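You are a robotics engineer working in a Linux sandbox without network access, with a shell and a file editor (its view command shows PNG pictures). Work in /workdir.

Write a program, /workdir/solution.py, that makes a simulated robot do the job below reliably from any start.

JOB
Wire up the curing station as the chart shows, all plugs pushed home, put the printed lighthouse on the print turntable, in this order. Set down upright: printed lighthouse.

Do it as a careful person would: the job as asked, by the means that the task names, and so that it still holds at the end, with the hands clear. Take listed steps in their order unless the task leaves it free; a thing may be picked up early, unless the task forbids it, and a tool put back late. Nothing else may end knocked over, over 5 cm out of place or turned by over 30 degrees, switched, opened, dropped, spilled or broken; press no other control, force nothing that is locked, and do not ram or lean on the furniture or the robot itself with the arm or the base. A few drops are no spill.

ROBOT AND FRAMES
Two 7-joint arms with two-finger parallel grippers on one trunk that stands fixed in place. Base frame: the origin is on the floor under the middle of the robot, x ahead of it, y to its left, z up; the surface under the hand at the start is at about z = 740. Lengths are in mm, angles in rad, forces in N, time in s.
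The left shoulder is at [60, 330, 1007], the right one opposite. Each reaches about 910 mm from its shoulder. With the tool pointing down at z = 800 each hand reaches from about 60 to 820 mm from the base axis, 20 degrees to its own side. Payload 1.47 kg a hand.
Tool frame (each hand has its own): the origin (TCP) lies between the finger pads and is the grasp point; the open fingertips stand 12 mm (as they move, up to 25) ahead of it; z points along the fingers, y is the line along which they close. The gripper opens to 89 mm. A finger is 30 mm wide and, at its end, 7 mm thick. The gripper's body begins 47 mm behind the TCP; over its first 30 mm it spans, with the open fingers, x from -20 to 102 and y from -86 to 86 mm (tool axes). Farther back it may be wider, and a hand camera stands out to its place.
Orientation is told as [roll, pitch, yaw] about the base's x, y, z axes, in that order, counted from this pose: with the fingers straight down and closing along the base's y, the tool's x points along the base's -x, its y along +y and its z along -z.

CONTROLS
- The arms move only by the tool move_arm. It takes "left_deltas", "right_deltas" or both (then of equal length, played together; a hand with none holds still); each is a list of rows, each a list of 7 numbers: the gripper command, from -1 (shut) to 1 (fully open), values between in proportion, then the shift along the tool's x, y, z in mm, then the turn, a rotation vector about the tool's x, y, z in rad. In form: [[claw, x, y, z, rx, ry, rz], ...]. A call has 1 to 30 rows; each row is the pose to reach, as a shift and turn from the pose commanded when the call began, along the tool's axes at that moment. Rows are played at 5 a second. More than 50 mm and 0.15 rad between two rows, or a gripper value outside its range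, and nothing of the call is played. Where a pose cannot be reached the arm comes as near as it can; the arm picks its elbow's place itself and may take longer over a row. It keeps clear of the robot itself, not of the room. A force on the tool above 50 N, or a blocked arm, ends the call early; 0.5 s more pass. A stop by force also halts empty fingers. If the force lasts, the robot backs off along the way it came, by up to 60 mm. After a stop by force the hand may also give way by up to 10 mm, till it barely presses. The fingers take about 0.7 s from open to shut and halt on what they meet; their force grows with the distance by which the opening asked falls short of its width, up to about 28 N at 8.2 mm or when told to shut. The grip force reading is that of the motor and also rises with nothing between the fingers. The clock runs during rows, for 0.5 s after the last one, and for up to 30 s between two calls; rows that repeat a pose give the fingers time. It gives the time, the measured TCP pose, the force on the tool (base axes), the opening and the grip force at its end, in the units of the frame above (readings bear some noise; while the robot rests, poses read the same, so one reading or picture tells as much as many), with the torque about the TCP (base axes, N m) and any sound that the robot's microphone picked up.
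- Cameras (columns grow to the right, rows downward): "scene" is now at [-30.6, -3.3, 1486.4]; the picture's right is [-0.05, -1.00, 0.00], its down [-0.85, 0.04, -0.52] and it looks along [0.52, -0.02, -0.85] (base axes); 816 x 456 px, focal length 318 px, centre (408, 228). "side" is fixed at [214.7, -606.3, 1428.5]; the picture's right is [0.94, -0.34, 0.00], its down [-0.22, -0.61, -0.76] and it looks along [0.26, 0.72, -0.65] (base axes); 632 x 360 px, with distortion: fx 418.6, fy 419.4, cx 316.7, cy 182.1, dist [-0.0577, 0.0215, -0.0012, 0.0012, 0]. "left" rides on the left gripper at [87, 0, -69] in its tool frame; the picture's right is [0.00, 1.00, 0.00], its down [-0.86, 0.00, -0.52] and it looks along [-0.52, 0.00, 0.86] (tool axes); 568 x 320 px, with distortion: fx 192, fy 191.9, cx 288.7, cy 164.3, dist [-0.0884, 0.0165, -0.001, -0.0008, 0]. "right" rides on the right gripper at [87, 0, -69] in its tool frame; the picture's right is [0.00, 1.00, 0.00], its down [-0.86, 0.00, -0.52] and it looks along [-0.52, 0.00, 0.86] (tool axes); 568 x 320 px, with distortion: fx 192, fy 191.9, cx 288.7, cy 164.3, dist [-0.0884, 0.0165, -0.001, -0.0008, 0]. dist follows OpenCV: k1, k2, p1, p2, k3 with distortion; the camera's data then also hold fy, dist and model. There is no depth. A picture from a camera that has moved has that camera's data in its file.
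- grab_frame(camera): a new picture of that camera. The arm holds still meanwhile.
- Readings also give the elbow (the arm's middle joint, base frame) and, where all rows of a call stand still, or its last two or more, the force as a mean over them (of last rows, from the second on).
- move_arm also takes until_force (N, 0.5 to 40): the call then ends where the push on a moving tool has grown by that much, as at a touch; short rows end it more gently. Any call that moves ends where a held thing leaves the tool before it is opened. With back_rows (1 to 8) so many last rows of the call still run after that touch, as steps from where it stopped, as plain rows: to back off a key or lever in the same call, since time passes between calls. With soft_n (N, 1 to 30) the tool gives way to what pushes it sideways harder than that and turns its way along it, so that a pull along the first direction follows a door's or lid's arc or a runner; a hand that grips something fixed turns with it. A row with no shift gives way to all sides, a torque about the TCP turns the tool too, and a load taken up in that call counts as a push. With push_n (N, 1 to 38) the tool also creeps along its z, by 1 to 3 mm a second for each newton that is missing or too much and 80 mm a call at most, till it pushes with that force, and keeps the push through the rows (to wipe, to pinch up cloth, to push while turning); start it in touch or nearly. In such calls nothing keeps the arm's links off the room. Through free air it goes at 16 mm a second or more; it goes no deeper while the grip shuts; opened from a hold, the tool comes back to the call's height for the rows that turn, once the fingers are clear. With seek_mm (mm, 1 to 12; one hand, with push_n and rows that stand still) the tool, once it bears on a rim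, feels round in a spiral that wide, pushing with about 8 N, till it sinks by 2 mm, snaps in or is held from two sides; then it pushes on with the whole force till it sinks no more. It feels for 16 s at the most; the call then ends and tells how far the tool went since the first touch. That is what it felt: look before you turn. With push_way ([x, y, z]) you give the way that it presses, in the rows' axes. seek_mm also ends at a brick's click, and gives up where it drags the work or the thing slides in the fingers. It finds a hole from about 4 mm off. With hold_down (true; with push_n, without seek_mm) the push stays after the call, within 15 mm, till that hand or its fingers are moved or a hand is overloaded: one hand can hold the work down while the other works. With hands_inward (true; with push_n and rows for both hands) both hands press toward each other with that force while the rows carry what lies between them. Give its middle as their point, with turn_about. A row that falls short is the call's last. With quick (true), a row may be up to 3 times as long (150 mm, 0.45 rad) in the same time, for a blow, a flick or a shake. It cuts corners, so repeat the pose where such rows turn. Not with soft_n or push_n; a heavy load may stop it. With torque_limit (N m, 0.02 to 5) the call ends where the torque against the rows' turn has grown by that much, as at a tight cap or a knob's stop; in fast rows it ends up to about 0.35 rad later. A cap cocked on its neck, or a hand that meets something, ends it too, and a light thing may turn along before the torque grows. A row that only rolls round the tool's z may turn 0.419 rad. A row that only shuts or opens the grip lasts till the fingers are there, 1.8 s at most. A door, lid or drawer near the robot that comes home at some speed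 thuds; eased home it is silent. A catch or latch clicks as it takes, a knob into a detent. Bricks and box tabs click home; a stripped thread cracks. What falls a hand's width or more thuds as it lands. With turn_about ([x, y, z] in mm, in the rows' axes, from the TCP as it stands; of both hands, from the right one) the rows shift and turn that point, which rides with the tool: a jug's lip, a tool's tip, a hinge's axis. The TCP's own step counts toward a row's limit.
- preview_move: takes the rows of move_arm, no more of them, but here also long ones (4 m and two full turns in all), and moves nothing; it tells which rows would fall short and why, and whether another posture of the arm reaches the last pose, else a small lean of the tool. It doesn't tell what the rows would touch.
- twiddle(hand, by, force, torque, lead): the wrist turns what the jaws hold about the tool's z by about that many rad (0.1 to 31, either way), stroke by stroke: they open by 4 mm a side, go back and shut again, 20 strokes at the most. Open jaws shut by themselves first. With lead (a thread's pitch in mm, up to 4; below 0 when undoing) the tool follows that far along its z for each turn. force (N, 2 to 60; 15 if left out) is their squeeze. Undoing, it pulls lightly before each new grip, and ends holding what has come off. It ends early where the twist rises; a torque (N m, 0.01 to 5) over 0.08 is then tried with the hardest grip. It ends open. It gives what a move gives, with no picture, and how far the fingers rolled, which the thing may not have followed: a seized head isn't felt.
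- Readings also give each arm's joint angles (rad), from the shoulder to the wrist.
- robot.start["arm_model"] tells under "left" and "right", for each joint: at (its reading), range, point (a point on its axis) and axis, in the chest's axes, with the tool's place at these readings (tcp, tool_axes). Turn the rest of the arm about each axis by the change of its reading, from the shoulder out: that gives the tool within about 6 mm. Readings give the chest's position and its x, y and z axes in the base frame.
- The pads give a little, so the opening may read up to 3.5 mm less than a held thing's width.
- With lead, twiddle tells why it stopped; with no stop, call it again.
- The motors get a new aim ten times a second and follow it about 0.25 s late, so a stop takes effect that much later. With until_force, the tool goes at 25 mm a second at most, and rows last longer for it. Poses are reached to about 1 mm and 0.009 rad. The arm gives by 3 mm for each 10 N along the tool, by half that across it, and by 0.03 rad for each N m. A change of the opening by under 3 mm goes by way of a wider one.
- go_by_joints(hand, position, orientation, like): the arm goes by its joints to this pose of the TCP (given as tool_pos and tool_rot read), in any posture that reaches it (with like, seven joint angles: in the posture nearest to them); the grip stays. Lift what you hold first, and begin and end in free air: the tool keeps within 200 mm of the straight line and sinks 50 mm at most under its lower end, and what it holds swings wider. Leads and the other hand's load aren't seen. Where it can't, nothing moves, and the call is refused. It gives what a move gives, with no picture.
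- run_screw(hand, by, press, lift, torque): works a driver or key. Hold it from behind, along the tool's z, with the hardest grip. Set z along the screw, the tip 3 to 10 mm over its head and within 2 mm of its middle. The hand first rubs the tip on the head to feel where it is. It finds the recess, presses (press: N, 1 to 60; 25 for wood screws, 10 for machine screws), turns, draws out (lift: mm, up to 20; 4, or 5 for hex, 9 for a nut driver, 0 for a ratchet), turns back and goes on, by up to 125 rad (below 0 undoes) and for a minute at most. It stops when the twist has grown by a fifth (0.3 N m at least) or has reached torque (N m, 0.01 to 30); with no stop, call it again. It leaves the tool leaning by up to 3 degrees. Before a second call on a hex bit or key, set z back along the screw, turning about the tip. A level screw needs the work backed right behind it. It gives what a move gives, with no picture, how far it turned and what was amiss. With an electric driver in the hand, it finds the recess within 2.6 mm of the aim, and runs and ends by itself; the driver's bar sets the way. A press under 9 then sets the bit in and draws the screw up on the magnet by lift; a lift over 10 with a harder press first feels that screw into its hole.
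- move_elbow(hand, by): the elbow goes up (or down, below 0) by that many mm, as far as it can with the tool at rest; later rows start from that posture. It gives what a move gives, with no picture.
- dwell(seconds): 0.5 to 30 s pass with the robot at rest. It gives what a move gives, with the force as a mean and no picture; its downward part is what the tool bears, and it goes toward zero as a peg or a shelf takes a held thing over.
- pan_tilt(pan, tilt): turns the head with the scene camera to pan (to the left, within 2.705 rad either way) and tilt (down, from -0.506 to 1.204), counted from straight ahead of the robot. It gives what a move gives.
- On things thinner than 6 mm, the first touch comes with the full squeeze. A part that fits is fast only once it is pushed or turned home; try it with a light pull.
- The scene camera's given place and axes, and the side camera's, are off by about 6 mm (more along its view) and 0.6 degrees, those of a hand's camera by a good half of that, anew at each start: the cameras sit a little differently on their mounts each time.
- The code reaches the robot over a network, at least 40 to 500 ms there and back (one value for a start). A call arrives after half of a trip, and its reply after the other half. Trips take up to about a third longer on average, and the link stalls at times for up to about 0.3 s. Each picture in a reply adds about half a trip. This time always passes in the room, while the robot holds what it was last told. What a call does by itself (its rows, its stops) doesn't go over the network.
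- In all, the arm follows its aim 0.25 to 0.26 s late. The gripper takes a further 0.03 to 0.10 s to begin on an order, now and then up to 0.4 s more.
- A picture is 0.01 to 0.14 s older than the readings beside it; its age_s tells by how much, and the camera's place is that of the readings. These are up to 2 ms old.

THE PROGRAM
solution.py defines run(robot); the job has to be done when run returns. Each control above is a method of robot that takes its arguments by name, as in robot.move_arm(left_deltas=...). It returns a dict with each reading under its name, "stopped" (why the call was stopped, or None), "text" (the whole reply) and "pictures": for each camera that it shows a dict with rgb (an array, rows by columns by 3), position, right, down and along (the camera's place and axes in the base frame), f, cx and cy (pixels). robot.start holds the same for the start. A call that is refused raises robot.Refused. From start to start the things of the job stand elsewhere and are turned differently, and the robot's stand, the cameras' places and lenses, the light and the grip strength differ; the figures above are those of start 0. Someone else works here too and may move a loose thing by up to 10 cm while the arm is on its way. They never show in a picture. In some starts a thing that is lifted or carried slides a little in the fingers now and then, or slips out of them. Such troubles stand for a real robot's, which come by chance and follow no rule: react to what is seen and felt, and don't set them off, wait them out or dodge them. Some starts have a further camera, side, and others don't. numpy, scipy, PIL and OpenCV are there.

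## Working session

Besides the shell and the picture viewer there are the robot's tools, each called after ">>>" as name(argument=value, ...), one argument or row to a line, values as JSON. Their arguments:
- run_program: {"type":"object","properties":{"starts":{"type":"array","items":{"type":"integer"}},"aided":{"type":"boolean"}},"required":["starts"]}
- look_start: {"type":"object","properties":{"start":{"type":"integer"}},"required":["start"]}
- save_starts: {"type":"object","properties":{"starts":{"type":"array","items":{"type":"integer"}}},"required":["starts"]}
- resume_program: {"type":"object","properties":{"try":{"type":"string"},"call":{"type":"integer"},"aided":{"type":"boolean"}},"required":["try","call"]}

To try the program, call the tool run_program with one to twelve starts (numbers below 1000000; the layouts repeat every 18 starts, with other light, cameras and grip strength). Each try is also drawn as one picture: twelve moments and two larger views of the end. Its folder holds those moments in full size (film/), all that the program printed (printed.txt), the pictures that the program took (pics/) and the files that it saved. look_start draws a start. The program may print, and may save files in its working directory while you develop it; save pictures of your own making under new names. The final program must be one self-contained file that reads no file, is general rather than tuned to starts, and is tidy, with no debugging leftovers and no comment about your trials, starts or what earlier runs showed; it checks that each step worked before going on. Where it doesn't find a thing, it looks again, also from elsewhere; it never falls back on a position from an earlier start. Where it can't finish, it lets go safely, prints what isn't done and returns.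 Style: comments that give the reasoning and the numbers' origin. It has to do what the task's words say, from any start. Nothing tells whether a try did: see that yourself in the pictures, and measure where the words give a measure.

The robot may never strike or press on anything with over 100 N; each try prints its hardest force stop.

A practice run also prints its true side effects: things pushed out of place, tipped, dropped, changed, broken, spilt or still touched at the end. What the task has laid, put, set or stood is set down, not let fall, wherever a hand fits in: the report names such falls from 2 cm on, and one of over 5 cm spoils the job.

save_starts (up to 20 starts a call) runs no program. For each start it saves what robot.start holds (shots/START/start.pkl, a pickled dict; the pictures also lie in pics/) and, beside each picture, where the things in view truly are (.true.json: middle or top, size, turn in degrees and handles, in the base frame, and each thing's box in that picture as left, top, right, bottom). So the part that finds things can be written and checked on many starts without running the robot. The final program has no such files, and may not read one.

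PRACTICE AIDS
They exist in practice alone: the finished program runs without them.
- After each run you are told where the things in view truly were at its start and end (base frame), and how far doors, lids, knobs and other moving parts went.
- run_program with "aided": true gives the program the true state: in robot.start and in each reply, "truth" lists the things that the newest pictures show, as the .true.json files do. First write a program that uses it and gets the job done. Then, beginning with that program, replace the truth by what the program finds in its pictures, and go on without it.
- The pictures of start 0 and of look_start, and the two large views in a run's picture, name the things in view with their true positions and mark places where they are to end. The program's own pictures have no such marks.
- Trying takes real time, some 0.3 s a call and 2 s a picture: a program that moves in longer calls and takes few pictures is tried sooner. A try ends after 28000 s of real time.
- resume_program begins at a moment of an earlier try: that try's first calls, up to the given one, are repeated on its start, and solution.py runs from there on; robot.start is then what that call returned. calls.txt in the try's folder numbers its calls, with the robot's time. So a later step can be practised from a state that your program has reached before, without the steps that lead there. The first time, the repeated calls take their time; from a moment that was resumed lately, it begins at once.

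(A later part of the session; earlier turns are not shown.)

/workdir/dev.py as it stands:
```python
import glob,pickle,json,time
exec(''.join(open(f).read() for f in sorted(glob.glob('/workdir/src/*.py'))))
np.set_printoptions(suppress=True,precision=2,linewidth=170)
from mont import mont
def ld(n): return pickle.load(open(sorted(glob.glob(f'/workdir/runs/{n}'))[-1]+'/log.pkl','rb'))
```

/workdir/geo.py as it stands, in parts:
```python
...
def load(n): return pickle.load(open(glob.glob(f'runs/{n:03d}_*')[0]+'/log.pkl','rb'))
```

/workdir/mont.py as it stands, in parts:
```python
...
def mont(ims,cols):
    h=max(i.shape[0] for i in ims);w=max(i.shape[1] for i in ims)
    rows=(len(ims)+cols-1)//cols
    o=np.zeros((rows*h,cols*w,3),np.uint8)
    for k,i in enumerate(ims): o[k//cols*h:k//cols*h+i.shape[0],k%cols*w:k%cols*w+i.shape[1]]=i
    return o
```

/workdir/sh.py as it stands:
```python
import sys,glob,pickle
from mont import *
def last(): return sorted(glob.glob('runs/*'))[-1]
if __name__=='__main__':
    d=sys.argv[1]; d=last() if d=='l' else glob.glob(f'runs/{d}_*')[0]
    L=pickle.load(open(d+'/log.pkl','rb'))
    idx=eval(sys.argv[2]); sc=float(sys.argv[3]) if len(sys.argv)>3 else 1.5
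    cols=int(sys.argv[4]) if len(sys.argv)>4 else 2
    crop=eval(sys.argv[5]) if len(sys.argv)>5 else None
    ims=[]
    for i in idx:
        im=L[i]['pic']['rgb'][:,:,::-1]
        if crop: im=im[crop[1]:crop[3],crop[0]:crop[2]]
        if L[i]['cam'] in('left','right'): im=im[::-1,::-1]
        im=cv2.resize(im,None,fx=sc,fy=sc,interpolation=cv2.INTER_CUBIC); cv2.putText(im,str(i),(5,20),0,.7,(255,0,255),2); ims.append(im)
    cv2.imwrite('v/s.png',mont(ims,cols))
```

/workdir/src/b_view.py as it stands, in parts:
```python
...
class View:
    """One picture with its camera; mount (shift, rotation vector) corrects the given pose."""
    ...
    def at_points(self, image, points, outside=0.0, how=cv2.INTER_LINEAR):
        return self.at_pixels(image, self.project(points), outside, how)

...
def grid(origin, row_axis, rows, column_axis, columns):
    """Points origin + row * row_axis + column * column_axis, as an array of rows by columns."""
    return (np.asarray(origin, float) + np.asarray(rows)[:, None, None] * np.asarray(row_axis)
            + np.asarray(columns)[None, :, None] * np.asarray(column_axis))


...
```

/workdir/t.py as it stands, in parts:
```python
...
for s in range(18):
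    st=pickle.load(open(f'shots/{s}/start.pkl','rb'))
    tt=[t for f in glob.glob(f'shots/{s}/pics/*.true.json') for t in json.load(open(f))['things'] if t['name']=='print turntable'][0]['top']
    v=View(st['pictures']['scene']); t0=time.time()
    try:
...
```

View /workdir/runs/005_start7/film.png

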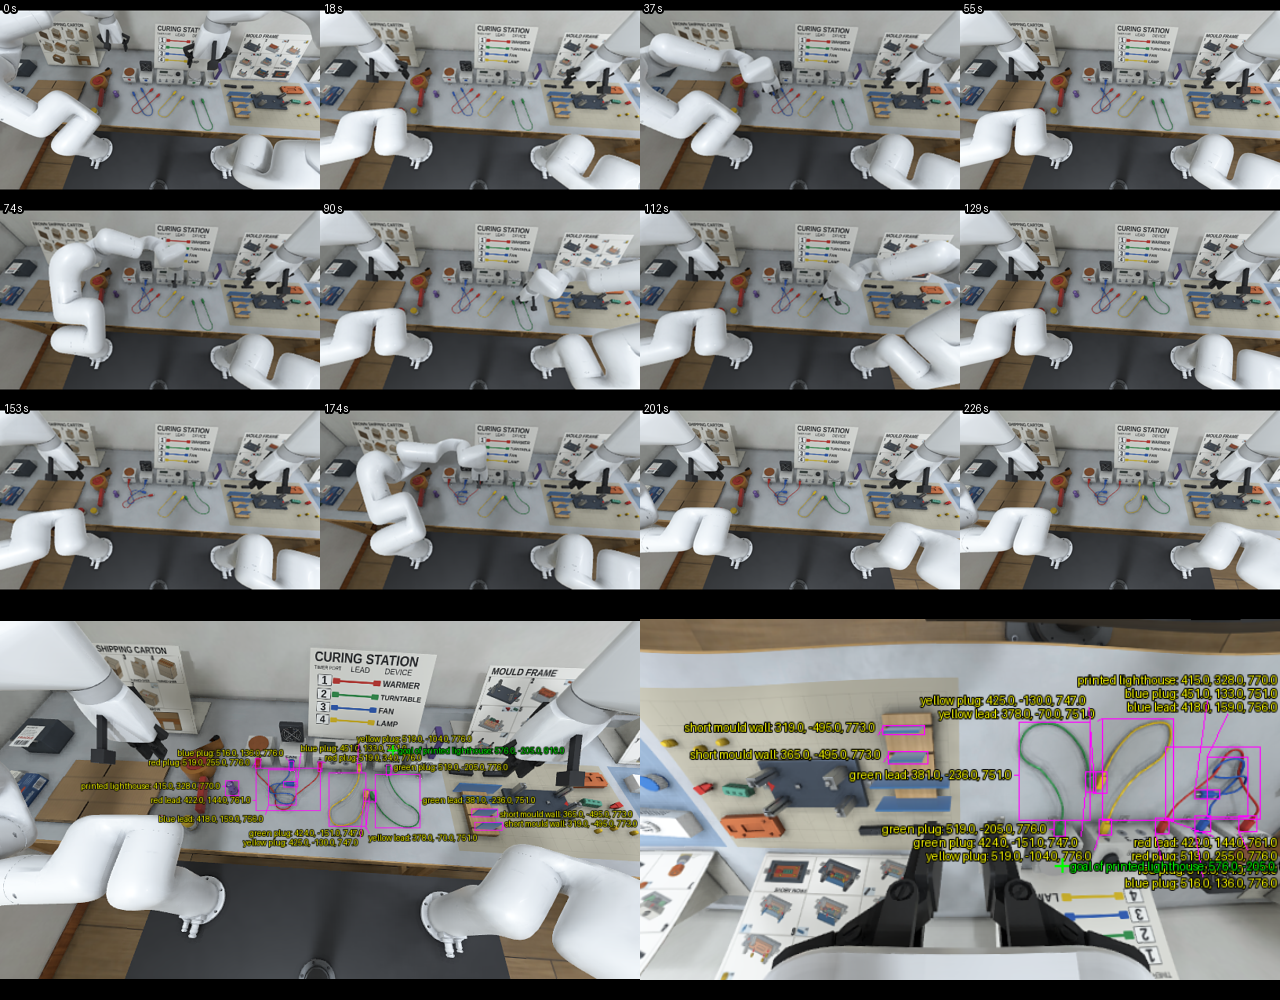

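```bash
cd /workdir; cat top.py; cat mont.py; python3 - <<'E'
import pickle
L=pickle.load(open('runs/005_start7/log.pkl','rb'))
print([(i,l['cam'],l['tag']) for i,l in enumerate(L)])
for t in L[0]['truth']: print(t)
E
cat runs/005_start7/printed.txt | head -60
```

```text
import sys
from geo import *
from mont import mont
def ld(n): return pickle.load(open(glob.glob(f'runs/{n}')[0]+'/log.pkl','rb'))
if __name__=='__main__':
    L=ld(sys.argv[1]); ims=[]
    x0=float(sys.argv[2]); y0=float(sys.argv[3])
    Y,X=np.meshgrid(np.arange(y0+400,y0-400,-1.25),np.arange(x0+90,x0-420,-1.25))
    for i,e in enumerate(L):
        if e['cam']=='scene':
            im=Cam(e['pic']).warp(np.stack([X,Y,X*0+747],-1))[:,:,::-1].copy(); cv2.putText(im,str(i),(5,20),0,.7,(255,0,255),2); ims.append(im)
    cv2.imwrite('v/s.png',mont(ims[1:],3))
import cv2,numpy as np,sys
def mont(ims,cols):
    h=max(i.shape[0] for i in ims);w=max(i.shape[1] for i in ims)
    rows=(len(ims)+cols-1)//cols
    o=np.zeros((rows*h,cols*w,3),np.uint8)
    for k,i in enumerate(ims): o[k//cols*h:k//cols*h+i.shape[0],k%cols*w:k%cols*w+i.shape[1]]=i
    return o
[(0, 'scene', ''), (1, 'left', 'cal'), (2, 'left', 'cal'), (3, 'left', 'cal'), (4, 'left', 'cal'), (5, 'right', 'cal'), (6, 'right', 'cal'), (7, 'right', 'cal'), (8, 'right', 'cal'), (9, 'scene', 'find'), (10, 'left', 'hover'), (11, 'left', 'near'), (12, 'left', 'down'), (13, 'left', 'shut'), (14, 'left', 'before'), (15, 'left', 'in'), (16, 'scene', 'find'), (17, 'left', 'hover'), (18, 'left', 'near'), (19, 'left', 'down'), (20, 'left', 'shut'), (21, 'left', 'before'), (22, 'left', 'in'), (23, 'scene', 'find'), (24, 'right', 'hover'), (25, 'right', 'near'), (26, 'right', 'down'), (27, 'right', 'shut'), (28, 'right', 'before'), (29, 'right', 'in'), (30, 'scene',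 'find'), (31, 'right', 'hover'), (32, 'right', 'near'), (33, 'right', 'down'), (34, 'right', 'shut'), (35, 'right', 'before'), (36, 'right', 'in'), (37, 'scene', 'find'), (38, 'left', 'hover'), (39, 'left', 'near'), (40, 'left', 'down'), (41, 'left', 'shut'), (42, 'left', 'before'), (43, 'left', 'in'), (44, 'scene', 'find'), (45, 'left', 'hover'), (46, 'left', 'near'), (47, 'left', 'down'), (48, 'left', 'shut'), (49, 'left', 'before'), (50, 'left', 'in'), (51, 'scene', 'find'), (52, 'right', 'hover'), (53, 'right', 'near'), (54, 'right', 'down'), (55, 'right', 'shut'), (56, 'right', 'before'), (57, 'right', 'in'), (58, 'scene', 'find'), (59, 'right', 'hover'), (60, 'right', 'near'), (61, 'right', 'down'), (62, 'right', 'shut'), (63, 'right', 'before'), (64, 'right', 'in'), (65, 'scene', 'end'), (66, 'side', 'end')]
{'name': 'red lead', 'centre': [362.0, 139.0, 744.0], 'corners': [[290.0, 165.0, 742.0], [414.0, 54.0, 748.0], [456.0, 105.0, 747.0], [322.0, 204.0, 742.0]], 'top_z': 748.0}
{'name': 'red plug', 'centre': [473.0, 92.0, 747.0], 'size': [14.0, 14.0, 48.0], 'yaw': -129.0, 'tilt': 90, 'foot_top_z': [740.0, 754.0]}
{'name': 'red plug', 'centre': [431.0, 40.0, 747.0], 'size': [14.0, 14.0, 48.0], 'yaw': -129.0, 'tilt': 89, 'foot_top_z': [740.0, 755.0]}
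{'name': 'green lead', 'centre': [286.0, -257.0, 743.0], 'corners': [[212.0, -256.0, 742.0], [221.0, -300.0, 742.0], [386.0, -267.0, 747.0], [370.0, -203.0, 747.0]], 'top_z': 747.0}
{'name': 'green plug', 'centre': [391.0, -198.0, 747.0], 'size': [14.0, 14.0, 48.0], 'yaw': -76.0, 'tilt': 90, 'foot_top_z': [740.0, 754.0]}
{'name': 'green plug', 'centre': [407.0, -262.0, 747.0], 'size': [14.0, 14.0, 48.0], 'yaw': -76.0, 'tilt': 90, 'foot_top_z': [740.0, 754.0]}
{'name': 'blue lead', 'centre': [353.0, 124.0, 745.0], 'corners': [[279.0, 101.0, 744.0], [298.0, 69.0, 742.0], [452.0, 147.0, 748.0], [415.0, 200.0, 747.0]], 'top_z': 748.0}
{'name': 'blue plug', 'centre': [434.0, 211.0, 747.0], 'size': [14.0, 14.0, 48.0], 'yaw': -59.0, 'tilt': 90, 'foot_top_z': [740.0, 754.0]}
{'name': 'blue plug', 'centre': [470.0, 158.0, 748.0], 'size': [14.0, 14.0, 48.0], 'yaw': -58.0, 'tilt': 88, 'foot_top_z': [740.0, 755.0]}
{'name': 'yellow lead', 'centre': [346.0, -32.0, 743.0], 'corners': [[277.0, -14.0, 742.0], [404.0, -113.0, 747.0], [442.0, -60.0, 747.0], [302.0, 30.0, 742.0]], 'top_z': 747.0}
{'name': 'yellow plug', 'centre': [460.0, -72.0, 747.0], 'size': [14.0, 14.0, 48.0], 'yaw': -126.0, 'tilt': 90, 'foot_top_z': [740.0, 754.0]}
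{'name': 'yellow plug', 'centre': [421.0, -126.0, 747.0], 'size': [14.0, 14.0, 48.0], 'yaw': -126.0, 'tilt': 90, 'foot_top_z': [740.0, 754.0]}
{'name': 'printed lighthouse', 'centre': [415.0, 328.0, 770.0], 'size': [32.0, 32.0, 60.0], 'yaw': 93.0, 'tilt': 0, 'foot_top_z': [740.0, 800.0]}
{'name': 'print turntable', 'top': [576.0, -205.0, 816.0], 'size': [64.0, 64.0], 'yaw': -90.0}
{'name': 'short mould wall', 'centre': [319.0, -495.0, 773.0], 'size': [54.0, 4.0, 51.0], 'yaw': -90.0, 'tilt': 0, 'foot_top_z': [748.0, 799.0]}
{'name': 'short mould wall', 'centre': [365.0, -495.0, 773.0], 'size': [54.0, 4.0, 51.0], 'yaw': -90.0, 'tilt': 0, 'foot_top_z': [748.0, 799.0]}
l to [ 330  400 1050] -> [329.2, 399.6, 1050.1] [-0.002, -0.005, 0.002] F [-0.2, -0.2, 0.0] gap 88.7  t 1.9 
r to [ 330 -400 1050] -> [330.2, -400.8, 1048.6] [0.002, 0.0, 0.0] F [-0.2, -0.3, 0.6] gap 88.7  t 4.1 
pic 0 scene 
l to [383.5 115.  880. ] -> [381.5, 115.4, 879.5] [-0.003, -0.495, -0.4] F [-1.4, 0.9, 0.0] gap 0.0  t 7.1 
pic 1 left cal
l to [463.5  85.  830. ] -> [465.7, 85.0, 830.2] [0.004, -0.103, 0.353] F [-1.0, 0.0, -0.5] gap 0.0  t 10.0 
pic 2 left cal
l to [423.5 -55.  900. ] -> [422.8, -53.6, 901.8] [-0.005, -0.004, -0.201] F [0.1, 0.1, -0.3] gap 0.0  t 12.4 
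pic 3 left cal
l to [443.5  25.  830. ] -> [445.2, 22.3, 831.1] [0.002, -0.353, -0.007] F [1.2, 0.2, 0.5] gap 0.0  t 14.5 
pic 4 left cal
l to [ 330  400 1050] -> [328.1, 398.2, 1047.5] [-0.003, 0.002, 0.002] F [-0.5, 0.3, 0.1] gap 88.4  t 18.1 
r to [ 383.5 -185.   880. ] -> [383.7, -184.3, 882.6] [0.005, -0.499, 0.398] F [-0.6, 0.3, 0.0] gap 0.0  t 20.6 
pic 5 right cal
r to [ 463.5 -155.   830. ] -> [463.6, -154.7, 829.0] [-0.007, -0.105, -0.351] F [-1.0, 0.5, 0.3] gap 0.0  t 23.4 
pic 6 right cal
r to [423.5 -15.  900. ] -> [421.1, -17.4, 902.1] [0.005, 0.002, 0.204] F [-0.8, 0.4, -0.2] gap 0.0  t 25.9 
pic 7 right cal
r to [443.5 -95.  830. ] -> [444.1, -92.8, 828.5] [0.003, -0.354, -0.005] F [0.9, 1.2, -0.5] gap 0.0  t 27.9 
pic 8 right cal
r to [ 330 -400 1050] -> [329.1, -400.8, 1046.8] [0.0, -0.005, 0.0] F [-0.6, -0.1, -0.6] gap 88.8  t 31.6 
pic 9 scene find
blue [([434.0, 211.0, 747.0], -59.0, 90), ([470.0, 158.0, 748.0], -58.0, 88)]
l to [410.9 197.1 827.3] -> [410.8, 200.3, 829.2] [0.005, -0.079, 0.545] F [0.0, 0.7, -0.2] gap 31.1  t 34.7 
pic 10 left hover
l to [428.  207.4 789.3] -> [428.0, 206.3, 787.8] [-0.007, -0.084, 0.536] F [0.6, -0.1, 0.0] gap 31.1  t 36.6 
pic 11 left near
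l to [428.  207.4 767.3] -> [428.9, 207.9, 767.6] [-0.002, -0.075, 0.543] F [0.2, 0.7, -0.3] gap 31.1  t 38.7 
pic 12 left down
l to [428.9 207.9 767.6] -> [428.6, 207.9, 767.7] [0.005, -0.079, 0.543] F [-0.03, -0.09, 0.14] gap 13.9  t 40.6 
pic 13 left shut
l to [497.3 135.  796.4] -> [497.7, 134.8, 797.9] [-0.002, -0.078, 0.002] F [-0.9, 0.4, -0.2] gap 13.9  t 44.8 
l to [497.3 135.  796.4] -> [496.9, 135.3, 796.2] [-0.002, -0.078, 0.0] F [-0.7, 0.4, -1.2] gap 13.9  t 45.8 
pic 14 left before
l to [520.9 135.3 796.2] -> [512.0, 135.1, 796.4] [0.007, -0.073, -0.004] F [-18.9, 4.8, 9.3] gap 13.9  t 49.5 {'heard': 'snap'}
pic 15 left in
l to [509.  135.1 796.4] -> [516.2, 133.9, 796.4] [-0.003, -0.08, -0.003] F [-3.84, -0.46, 2.51] gap 23.9  t 51.3 
l to [ 330  400 1050] -> [329.6, 398.4, 1050.7] [0.005, -0.005, 0.004] F [0.4, -0.4, 0.8] gap 23.9  t 54.7 
pic 16 scene find
blue [([519.0, 135.0, 776.0], -90.0, 90), ([471.0, 158.0, 748.0], -56.0, 88)]
l to [448.6 142.9 828.3] -> [447.5, 142.6, 827.5] [0.002, -0.08, 0.592] F [0.1, 0.8, 0.1] gap 31.3  t 58.1 
pic 17 left hover
l to [465.2 154.1 790.3] -> [465.1, 154.5, 791.4] [0.0, -0.077, 0.588] F [-1.2, 0.1, 0.6] gap 30.7  t 59.9 
pic 18 left near
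l to [465.2 154.1 768.3] -> [466.3, 154.1, 774.6] [-0.007, -0.08, 0.6] F [-1.5, -1.2, 2.0] gap 31.4 stopped in row 3 (left hand): the force on the tool changed by as much as was asked; the commanded pose now lies on the row's line, as far along as the tool got t 62.3 
pic 19 left down
l to [466.3 154.1 774.6] -> [469.4, 152.4, 778.9] [-0.014, -0.084, 0.6] F [-2.09, -0.51, 5.17] gap 14.5 stopped in row 1 (left hand): the force on the tool passed its limit at 50 N (the readings are from after the stop); the commanded pose is now the measured one t 64.0 {'stops so far': '1, the hardest at 50 N'}
pic 20 left shut
l to [499.1 -58.  806.6] -> [497.1, -56.0, 804.6] [0.0, -0.077, -0.002] F [-1.2, -0.3, 0.2] gap 0.1  t 68.9 {'stops so far': '1, the hardest at 50 N'}
l to [499.1 -58.  806.6] -> [499.5, -58.4, 805.1] [0.0, -0.077, -0.002] F [-0.6, -0.8, 0.3] gap 0.1  t 70.6 {'stops so far': '1, the hardest at 50 N'}
pic 21 left before
l to [523.5 -58.4 805.1] -> [516.4, -59.6, 805.1] [0.009, -0.066, 0.0] F [-12.4, 5.0, 3.7] gap 0.1  t 74.3 {'stops so far': '1, the hardest at 50 N'}
l to [540.4 -59.6 805.1] -> [516.8, -60.2, 803.4] [0.012, -0.045, -0.002] F [-2.3, -0.1, -0.3] gap 0.1 stopped in row 8 (left hand): the force on the tool changed by as much as was asked; the commanded pose now lies on the row's line, as far along as the tool got t 76.6 {'stops so far': '1, the hardest at 50 N'}
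pic 22 left in
l to [513.8 -60.2 803.4] -> [514.6, -60.4, 804.3] [0.01, -0.047, -0.003] F [0.13, -0.06, 0.42] gap 23.9  t 78.5 {'stops so far': '1, the hardest at 50 N'}
l to [ 330  400 1050] -> [331.7, 399.3, 1051.1] [0.001, -0.003, 0.001] F [-0.1, 0.5, 0.6] gap 23.9  t 83.1 {'stops so far': '1, the hardest at 50 N'}
pic 23 scene find
green [([391.0, -198.0, 747.0], -76.0, 90), ([407.0, -262.0, 747.0], -76.0, 90)]
r to [ 380.8 -268.5  827.3] -> [381.7, -269.8, 829.0] [0.0, -0.077, 0.244] F [1.0, -0.4, -0.6] gap 30.8  t 86.0 {'stops so far': '1, the hardest at 50 N'}
pic 24 right hover
```

```bash
cd /workdir; python3 sh.py l "[1,3,10,11,17,14]" 1.4 2
```

```text
(no output)
```

View /workdir/v/s.png

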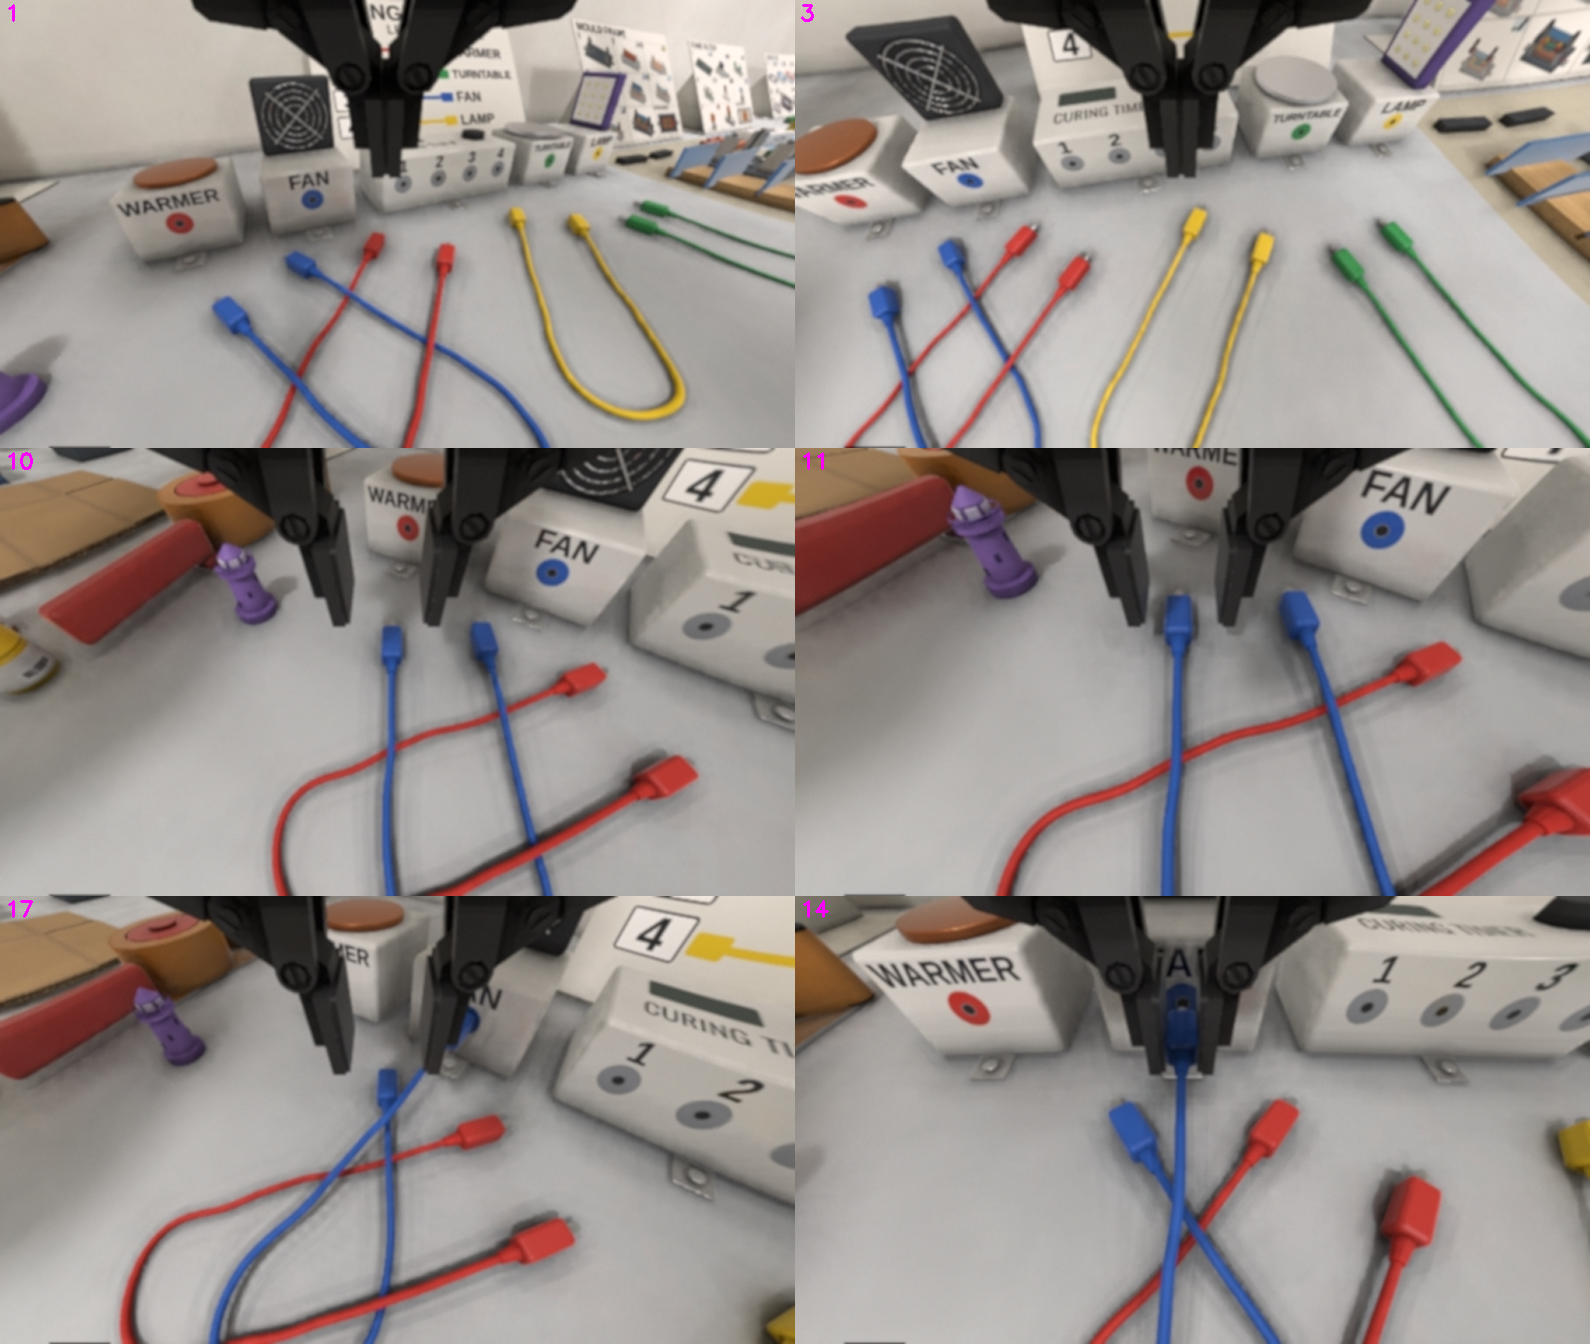

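```bash
cd /workdir; cat > lay.py <<'E'
from dev import *
ims=[]
for s in range(18):
    T={}
    for f in sorted(glob.glob(f'shots/{s}/pics/*.true.json')):
        for t in json.load(open(f))['things']:
            T[(t['name'],tuple(t.get('centre',t.get('top'))))]=t
    st=pickle.load(open(f'shots/{s}/start.pkl','rb'))
    tt=[t for k,t in T.items() if k[0]=='print turntable']
    if not tt: print(s,'no tt'); continue
    tt=tt[0]['top']; xs=tt[0]-42.5; yc=tt[1]+170
    k=1.75
    P=grid([xs,yc,747],[1,0,0],np.arange(60,-380,-k),[0,1,0],np.arange(500,-420,-k))
    v=View(st['pictures']['scene']); im=v.at_points(v.rgb,P,how=cv2.INTER_CUBIC)[:,:,::-1].copy()
    cv2.putText(im,f'{s} xs{xs:.0f} yc{yc:.0f}',(5,20),0,.6,(255,0,255),2); ims.append(im)
cv2.imwrite('v/s.png',mont(ims,3))
E
python3 lay.py
```

```text
(no output)
```

View /workdir/v/s.png

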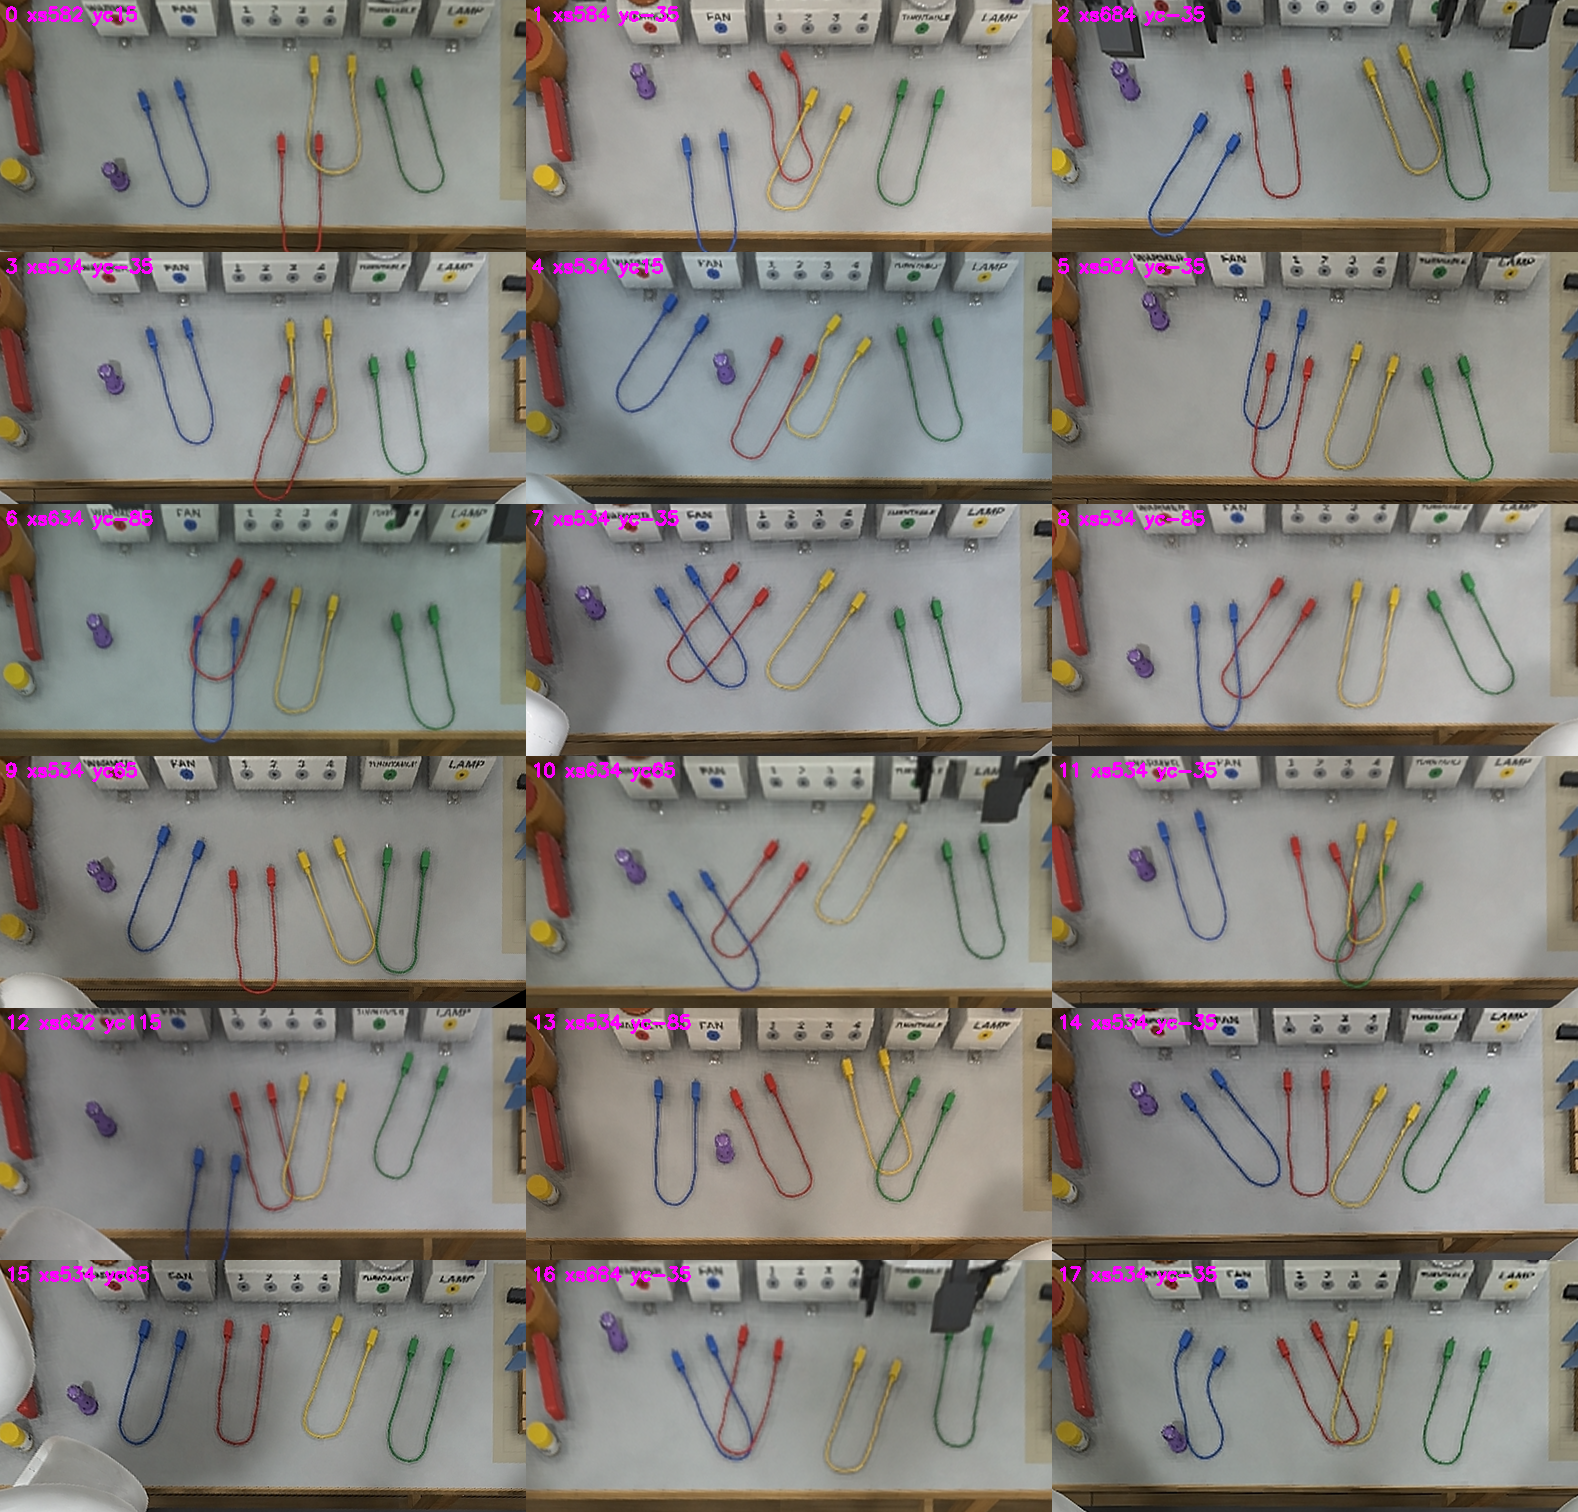

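```bash
cd /workdir; grep -h -B2 snap runs/005_start*/printed.txt | cut -c1-150 | grep -v '^pic'; ls runs/005_start7 runs/005_start7/pics | head -20; df -h /workdir | tail -1; python3 - <<'E'
import pickle
st=pickle.load(open('shots/0/start.pkl','rb'))
for h in('left','right'):
    m=st['arm_model'][h]
    print(m if not isinstance(m,dict) else {k:(v if k!='joints' else '') for k,v in m.items()})
    if 'joints' in m:
        for j in m['joints']: print(j)
print([k for k in st])
print({k:v for k,v in st['pictures']['left'].items() if k!='rgb'})
E
head -12 runs/005_start7/calls.txt | cut -c1-200
```

```text
l to [543.8 185.  796.3] -> [544.3, 185.8, 797.2] [0.006, -0.077, -0.005] F [0.1, 0.4, 0.3] gap 14.3  t 42.7 
l to [568.3 185.8 797.2] -> [560.6, 184.9, 796.8] [0.0, -0.068, 0.0] F [-14.4, 3.2, 4.0] gap 14.3  t 46.2 {'heard': 'snap'}
--
r to [ 545.  -155.   796.7] -> [545.6, -155.1, 796.6] [0.0, -0.079, 0.0] F [-0.7, 0.7, 0.3] gap 14.1  t 88.2 
r to [ 569.6 -155.1  796.6] -> [562.2, -154.8, 796.6] [-0.004, -0.068, 0.0] F [-14.3, -1.9, 6.5] gap 14.1  t 91.7 {'heard': 'snap'}
--
r to [545.2  38.  796.8] -> [546.2, 37.0, 797.3] [0.006, -0.075, 0.002] F [0.2, 0.2, -0.3] gap 13.7  t 110.8 
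r to [570.2  37.  797.3] -> [557.6, 37.9, 797.3] [-0.004, -0.072, 0.003] F [-0.1, -0.4, -1.3] gap 13.7 stopped in row 12 (right hand): the force on th
--
l to [544.  305.  795.2] -> [544.0, 304.2, 796.6] [0.003, -0.077, -0.002] F [0.4, -0.6, -1.6] gap 14.3  t 135.4 
l to [568.  304.2 796.6] -> [560.9, 304.9, 795.5] [0.0, -0.066, 0.005] F [-19.8, 5.0, 5.3] gap 14.3  t 138.9 {'heard': 'snap'}
--
r to [545.3 -54.  803.2] -> [546.0, -54.6, 804.4] [0.002, -0.082, -0.009] F [-0.7, 0.1, 0.6] gap 13.9  t 205.5 
r to [570.  -54.6 804.4] -> [561.9, -54.0, 803.9] [-0.009, -0.07, 0.004] F [-17.5, -6.1, 7.9] gap 13.9  t 209.1 {'heard': 'snap'}
--
l to [497.3 135.  796.4] -> [496.9, 135.3, 796.2] [-0.002, -0.078, 0.0] F [-0.7, 0.4, -1.2] gap 13.9  t 45.8 
l to [520.9 135.3 796.2] -> [512.0, 135.1, 796.4] [0.007, -0.073, -0.004] F [-18.9, 4.8, 9.3] gap 13.9  t 49.5 {'heard': 'snap'}
--
r to [ 497.1 -205.   796.1] -> [497.8, -204.8, 796.3] [0.006, -0.077, -0.006] F [0.5, 0.0, 0.0] gap 14.0  t 96.1 {'stops so far': '1, the hardest at 5
r to [ 521.8 -204.8  796.3] -> [513.1, -204.7, 796.1] [-0.007, -0.068, 0.004] F [-17.1, -2.5, 5.9] gap 14.0  t 99.8 {'heard': 'snap', 'stops so far': 
--
l to [495.7 255.  796.9] -> [495.3, 254.6, 797.0] [0.002, -0.079, 0.0] F [0.4, -0.2, -0.7] gap 13.7  t 143.8 {'stops so far': '1, the hardest at 50 N'
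l to [519.3 254.6 797. ] -> [511.1, 254.9, 797.2] [0.011, -0.063, 0.0] F [-19.2, 5.3, 8.4] gap 13.7  t 147.5 {'heard': 'snap', 'stops so far': '1, the
--
l to [498.   34.  796.1] -> [497.4, 33.7, 795.7] [0.002, -0.073, -0.003] F [-0.5, 0.2, -0.4] gap 14.2  t 169.8 {'stops so far': '1, the hardest at 50 
l to [521.4  33.7 795.7] -> [513.1, 34.2, 796.0] [0.003, -0.073, -0.003] F [-16.3, 7.7, 6.5] gap 14.2  t 173.5 {'heard': 'snap', 'stops so far': '1, t
--
r to [ 496.6 -104.   795.2] -> [497.0, -104.5, 795.5] [-0.004, -0.077, -0.002] F [-0.5, 0.4, -0.9] gap 13.9  t 215.0 {'stops so far': '1, the hardest 
r to [ 521.  -104.5  795.5] -> [512.2, -103.8, 795.6] [0.0, -0.065, 0.003] F [-18.0, -2.2, 7.8] gap 13.9  t 218.7 {'heard': 'snap', 'stops so far': '1
runs/005_start7:
calls.txt
film
film.png
log.pkl
pics
printed.txt
solution.py

runs/005_start7/pics:
000_left.json
000_left.png
000_right.json
000_right.png
000_scene.json
000_scene.png
000_side.json
000_side.png
003_scene.json
003_scene.png
/dev/vda        252G  1.6G   80G   2% /
{'at': [1.45403, -0.78732, -0.77336, 2.08218, -0.5222, 1.66661, -2.34555], 'range': [[-3.05433, 3.05433], [-2.02458, 2.05949], [-3.05433, 3.05433], [-0.05236, 3.15905], [-3.05433, 3.05433], [-1.65806, 3.10669], [-3.05433, 3.05433]], 'point': [[60.0, 330.0, 0.0], [60.0, 330.0, 0.0], [35.8, 536.2, 206.8], [75.3, 514.1, 233.4], [336.9, 302.2, 333.4], [336.9, 302.2, 333.4], [390.3, 248.0, 236.5]], 'axis': [[0.0, 0.0, -1.0], [0.9932, 0.1165, 0.0], [0.0825, -0.7036, -0.7058], [0.6533, 0.573, -0.4949], [-0.6967, 0.7108, -0.0966], [0.7141, 0.7001, 0.0018], [-0.002, -0.0005, 1.0]], 'slides': [False, False, False, False, False, False, False], 'tcp': [390.6, 248.1, 86.7], 'tool_axes': [[-1.0, -0.0008, -0.002], [-0.0008, 1.0, 0.0005], [0.002, 0.0005, -1.0]]}
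{'at': [0.64787, -0.12165, -0.13317, 1.9422, -0.01658, 1.31999, -2.62183], 'range': [[-3.05433, 3.05433], [-2.02458, 2.05949], [-3.05433, 3.05433], [-0.05236, 3.15905], [-3.05433, 3.05433], [-1.65806, 3.10669], [-3.05433, 3.05433]], 'point': [[60.0, -330.0, 0.0], [60.0, -330.0, 0.0], [31.6, -351.5, 290.8], [77.0, -325.9, 297.1], [382.3, -152.6, 287.2], [382.3, -152.6, 287.2], [448.3, -114.9, 190.2]], 'axis': [[0.0, 0.0, 1.0], [-0.6034, 0.7974, 0.0], [-0.0968, -0.0732, 0.9926], [-0.493, 0.8699, 0.0161], [0.8408, 0.4811, -0.2482], [-0.4966, 0.868, 0.0], [0.0, 0.0, -1.0]], 'slides': [False, False, False, False, False, False, False], 'tcp': [448.3, -114.9, 40.4], 'tool_axes': [[-1.0, 0.0, 0.0], [0.0, 1.0, 0.0], [0.0, 0.0, -1.0]]}
['stopped', 'text', 'clock', 'left_tool_pos', 'left_tool_rot', 'left_wrist_force', 'left_wrist_torque', 'left_finger_gap', 'left_grip_force', 'left_joint angles', 'left_elbow', 'right_tool_pos', 'right_tool_rot', 'right_wrist_force', 'right_wrist_torque', 'right_finger_gap', 'right_grip_force', 'right_joint angles', 'right_elbow', 'chest position', 'chest axes', 'head pan, tilt', 'pictures', 'arm_model']
{'position': array([ 303.9,  248.4, 1162.3]), 'right': array([1.e-04, 1.e+00, 7.e-04]), 'down': array([ 8.552e-01, -5.000e-04,  5.183e-01]), 'along': array([ 5.183e-01,  7.000e-04, -8.552e-01]), 'f': 192.0, 'cx': 288.7, 'cy': 164.3, 'fy': 191.9, 'dist': array([-0.0884,  0.0165, -0.001 , -0.0008,  0.    ]), 'model': 'radial', 'age_s': 0.015}
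1 1.9 s move_arm
2 4.1 s move_arm
3 4.4 s grab_frame
4 7.1 s move_arm
5 7.4 s grab_frame
6 10.0 s move_arm
7 10.3 s grab_frame
8 12.4 s move_arm
9 12.7 s grab_frame
10 14.5 s move_arm
11 14.8 s grab_frame
12 18.1 s move_arm
```

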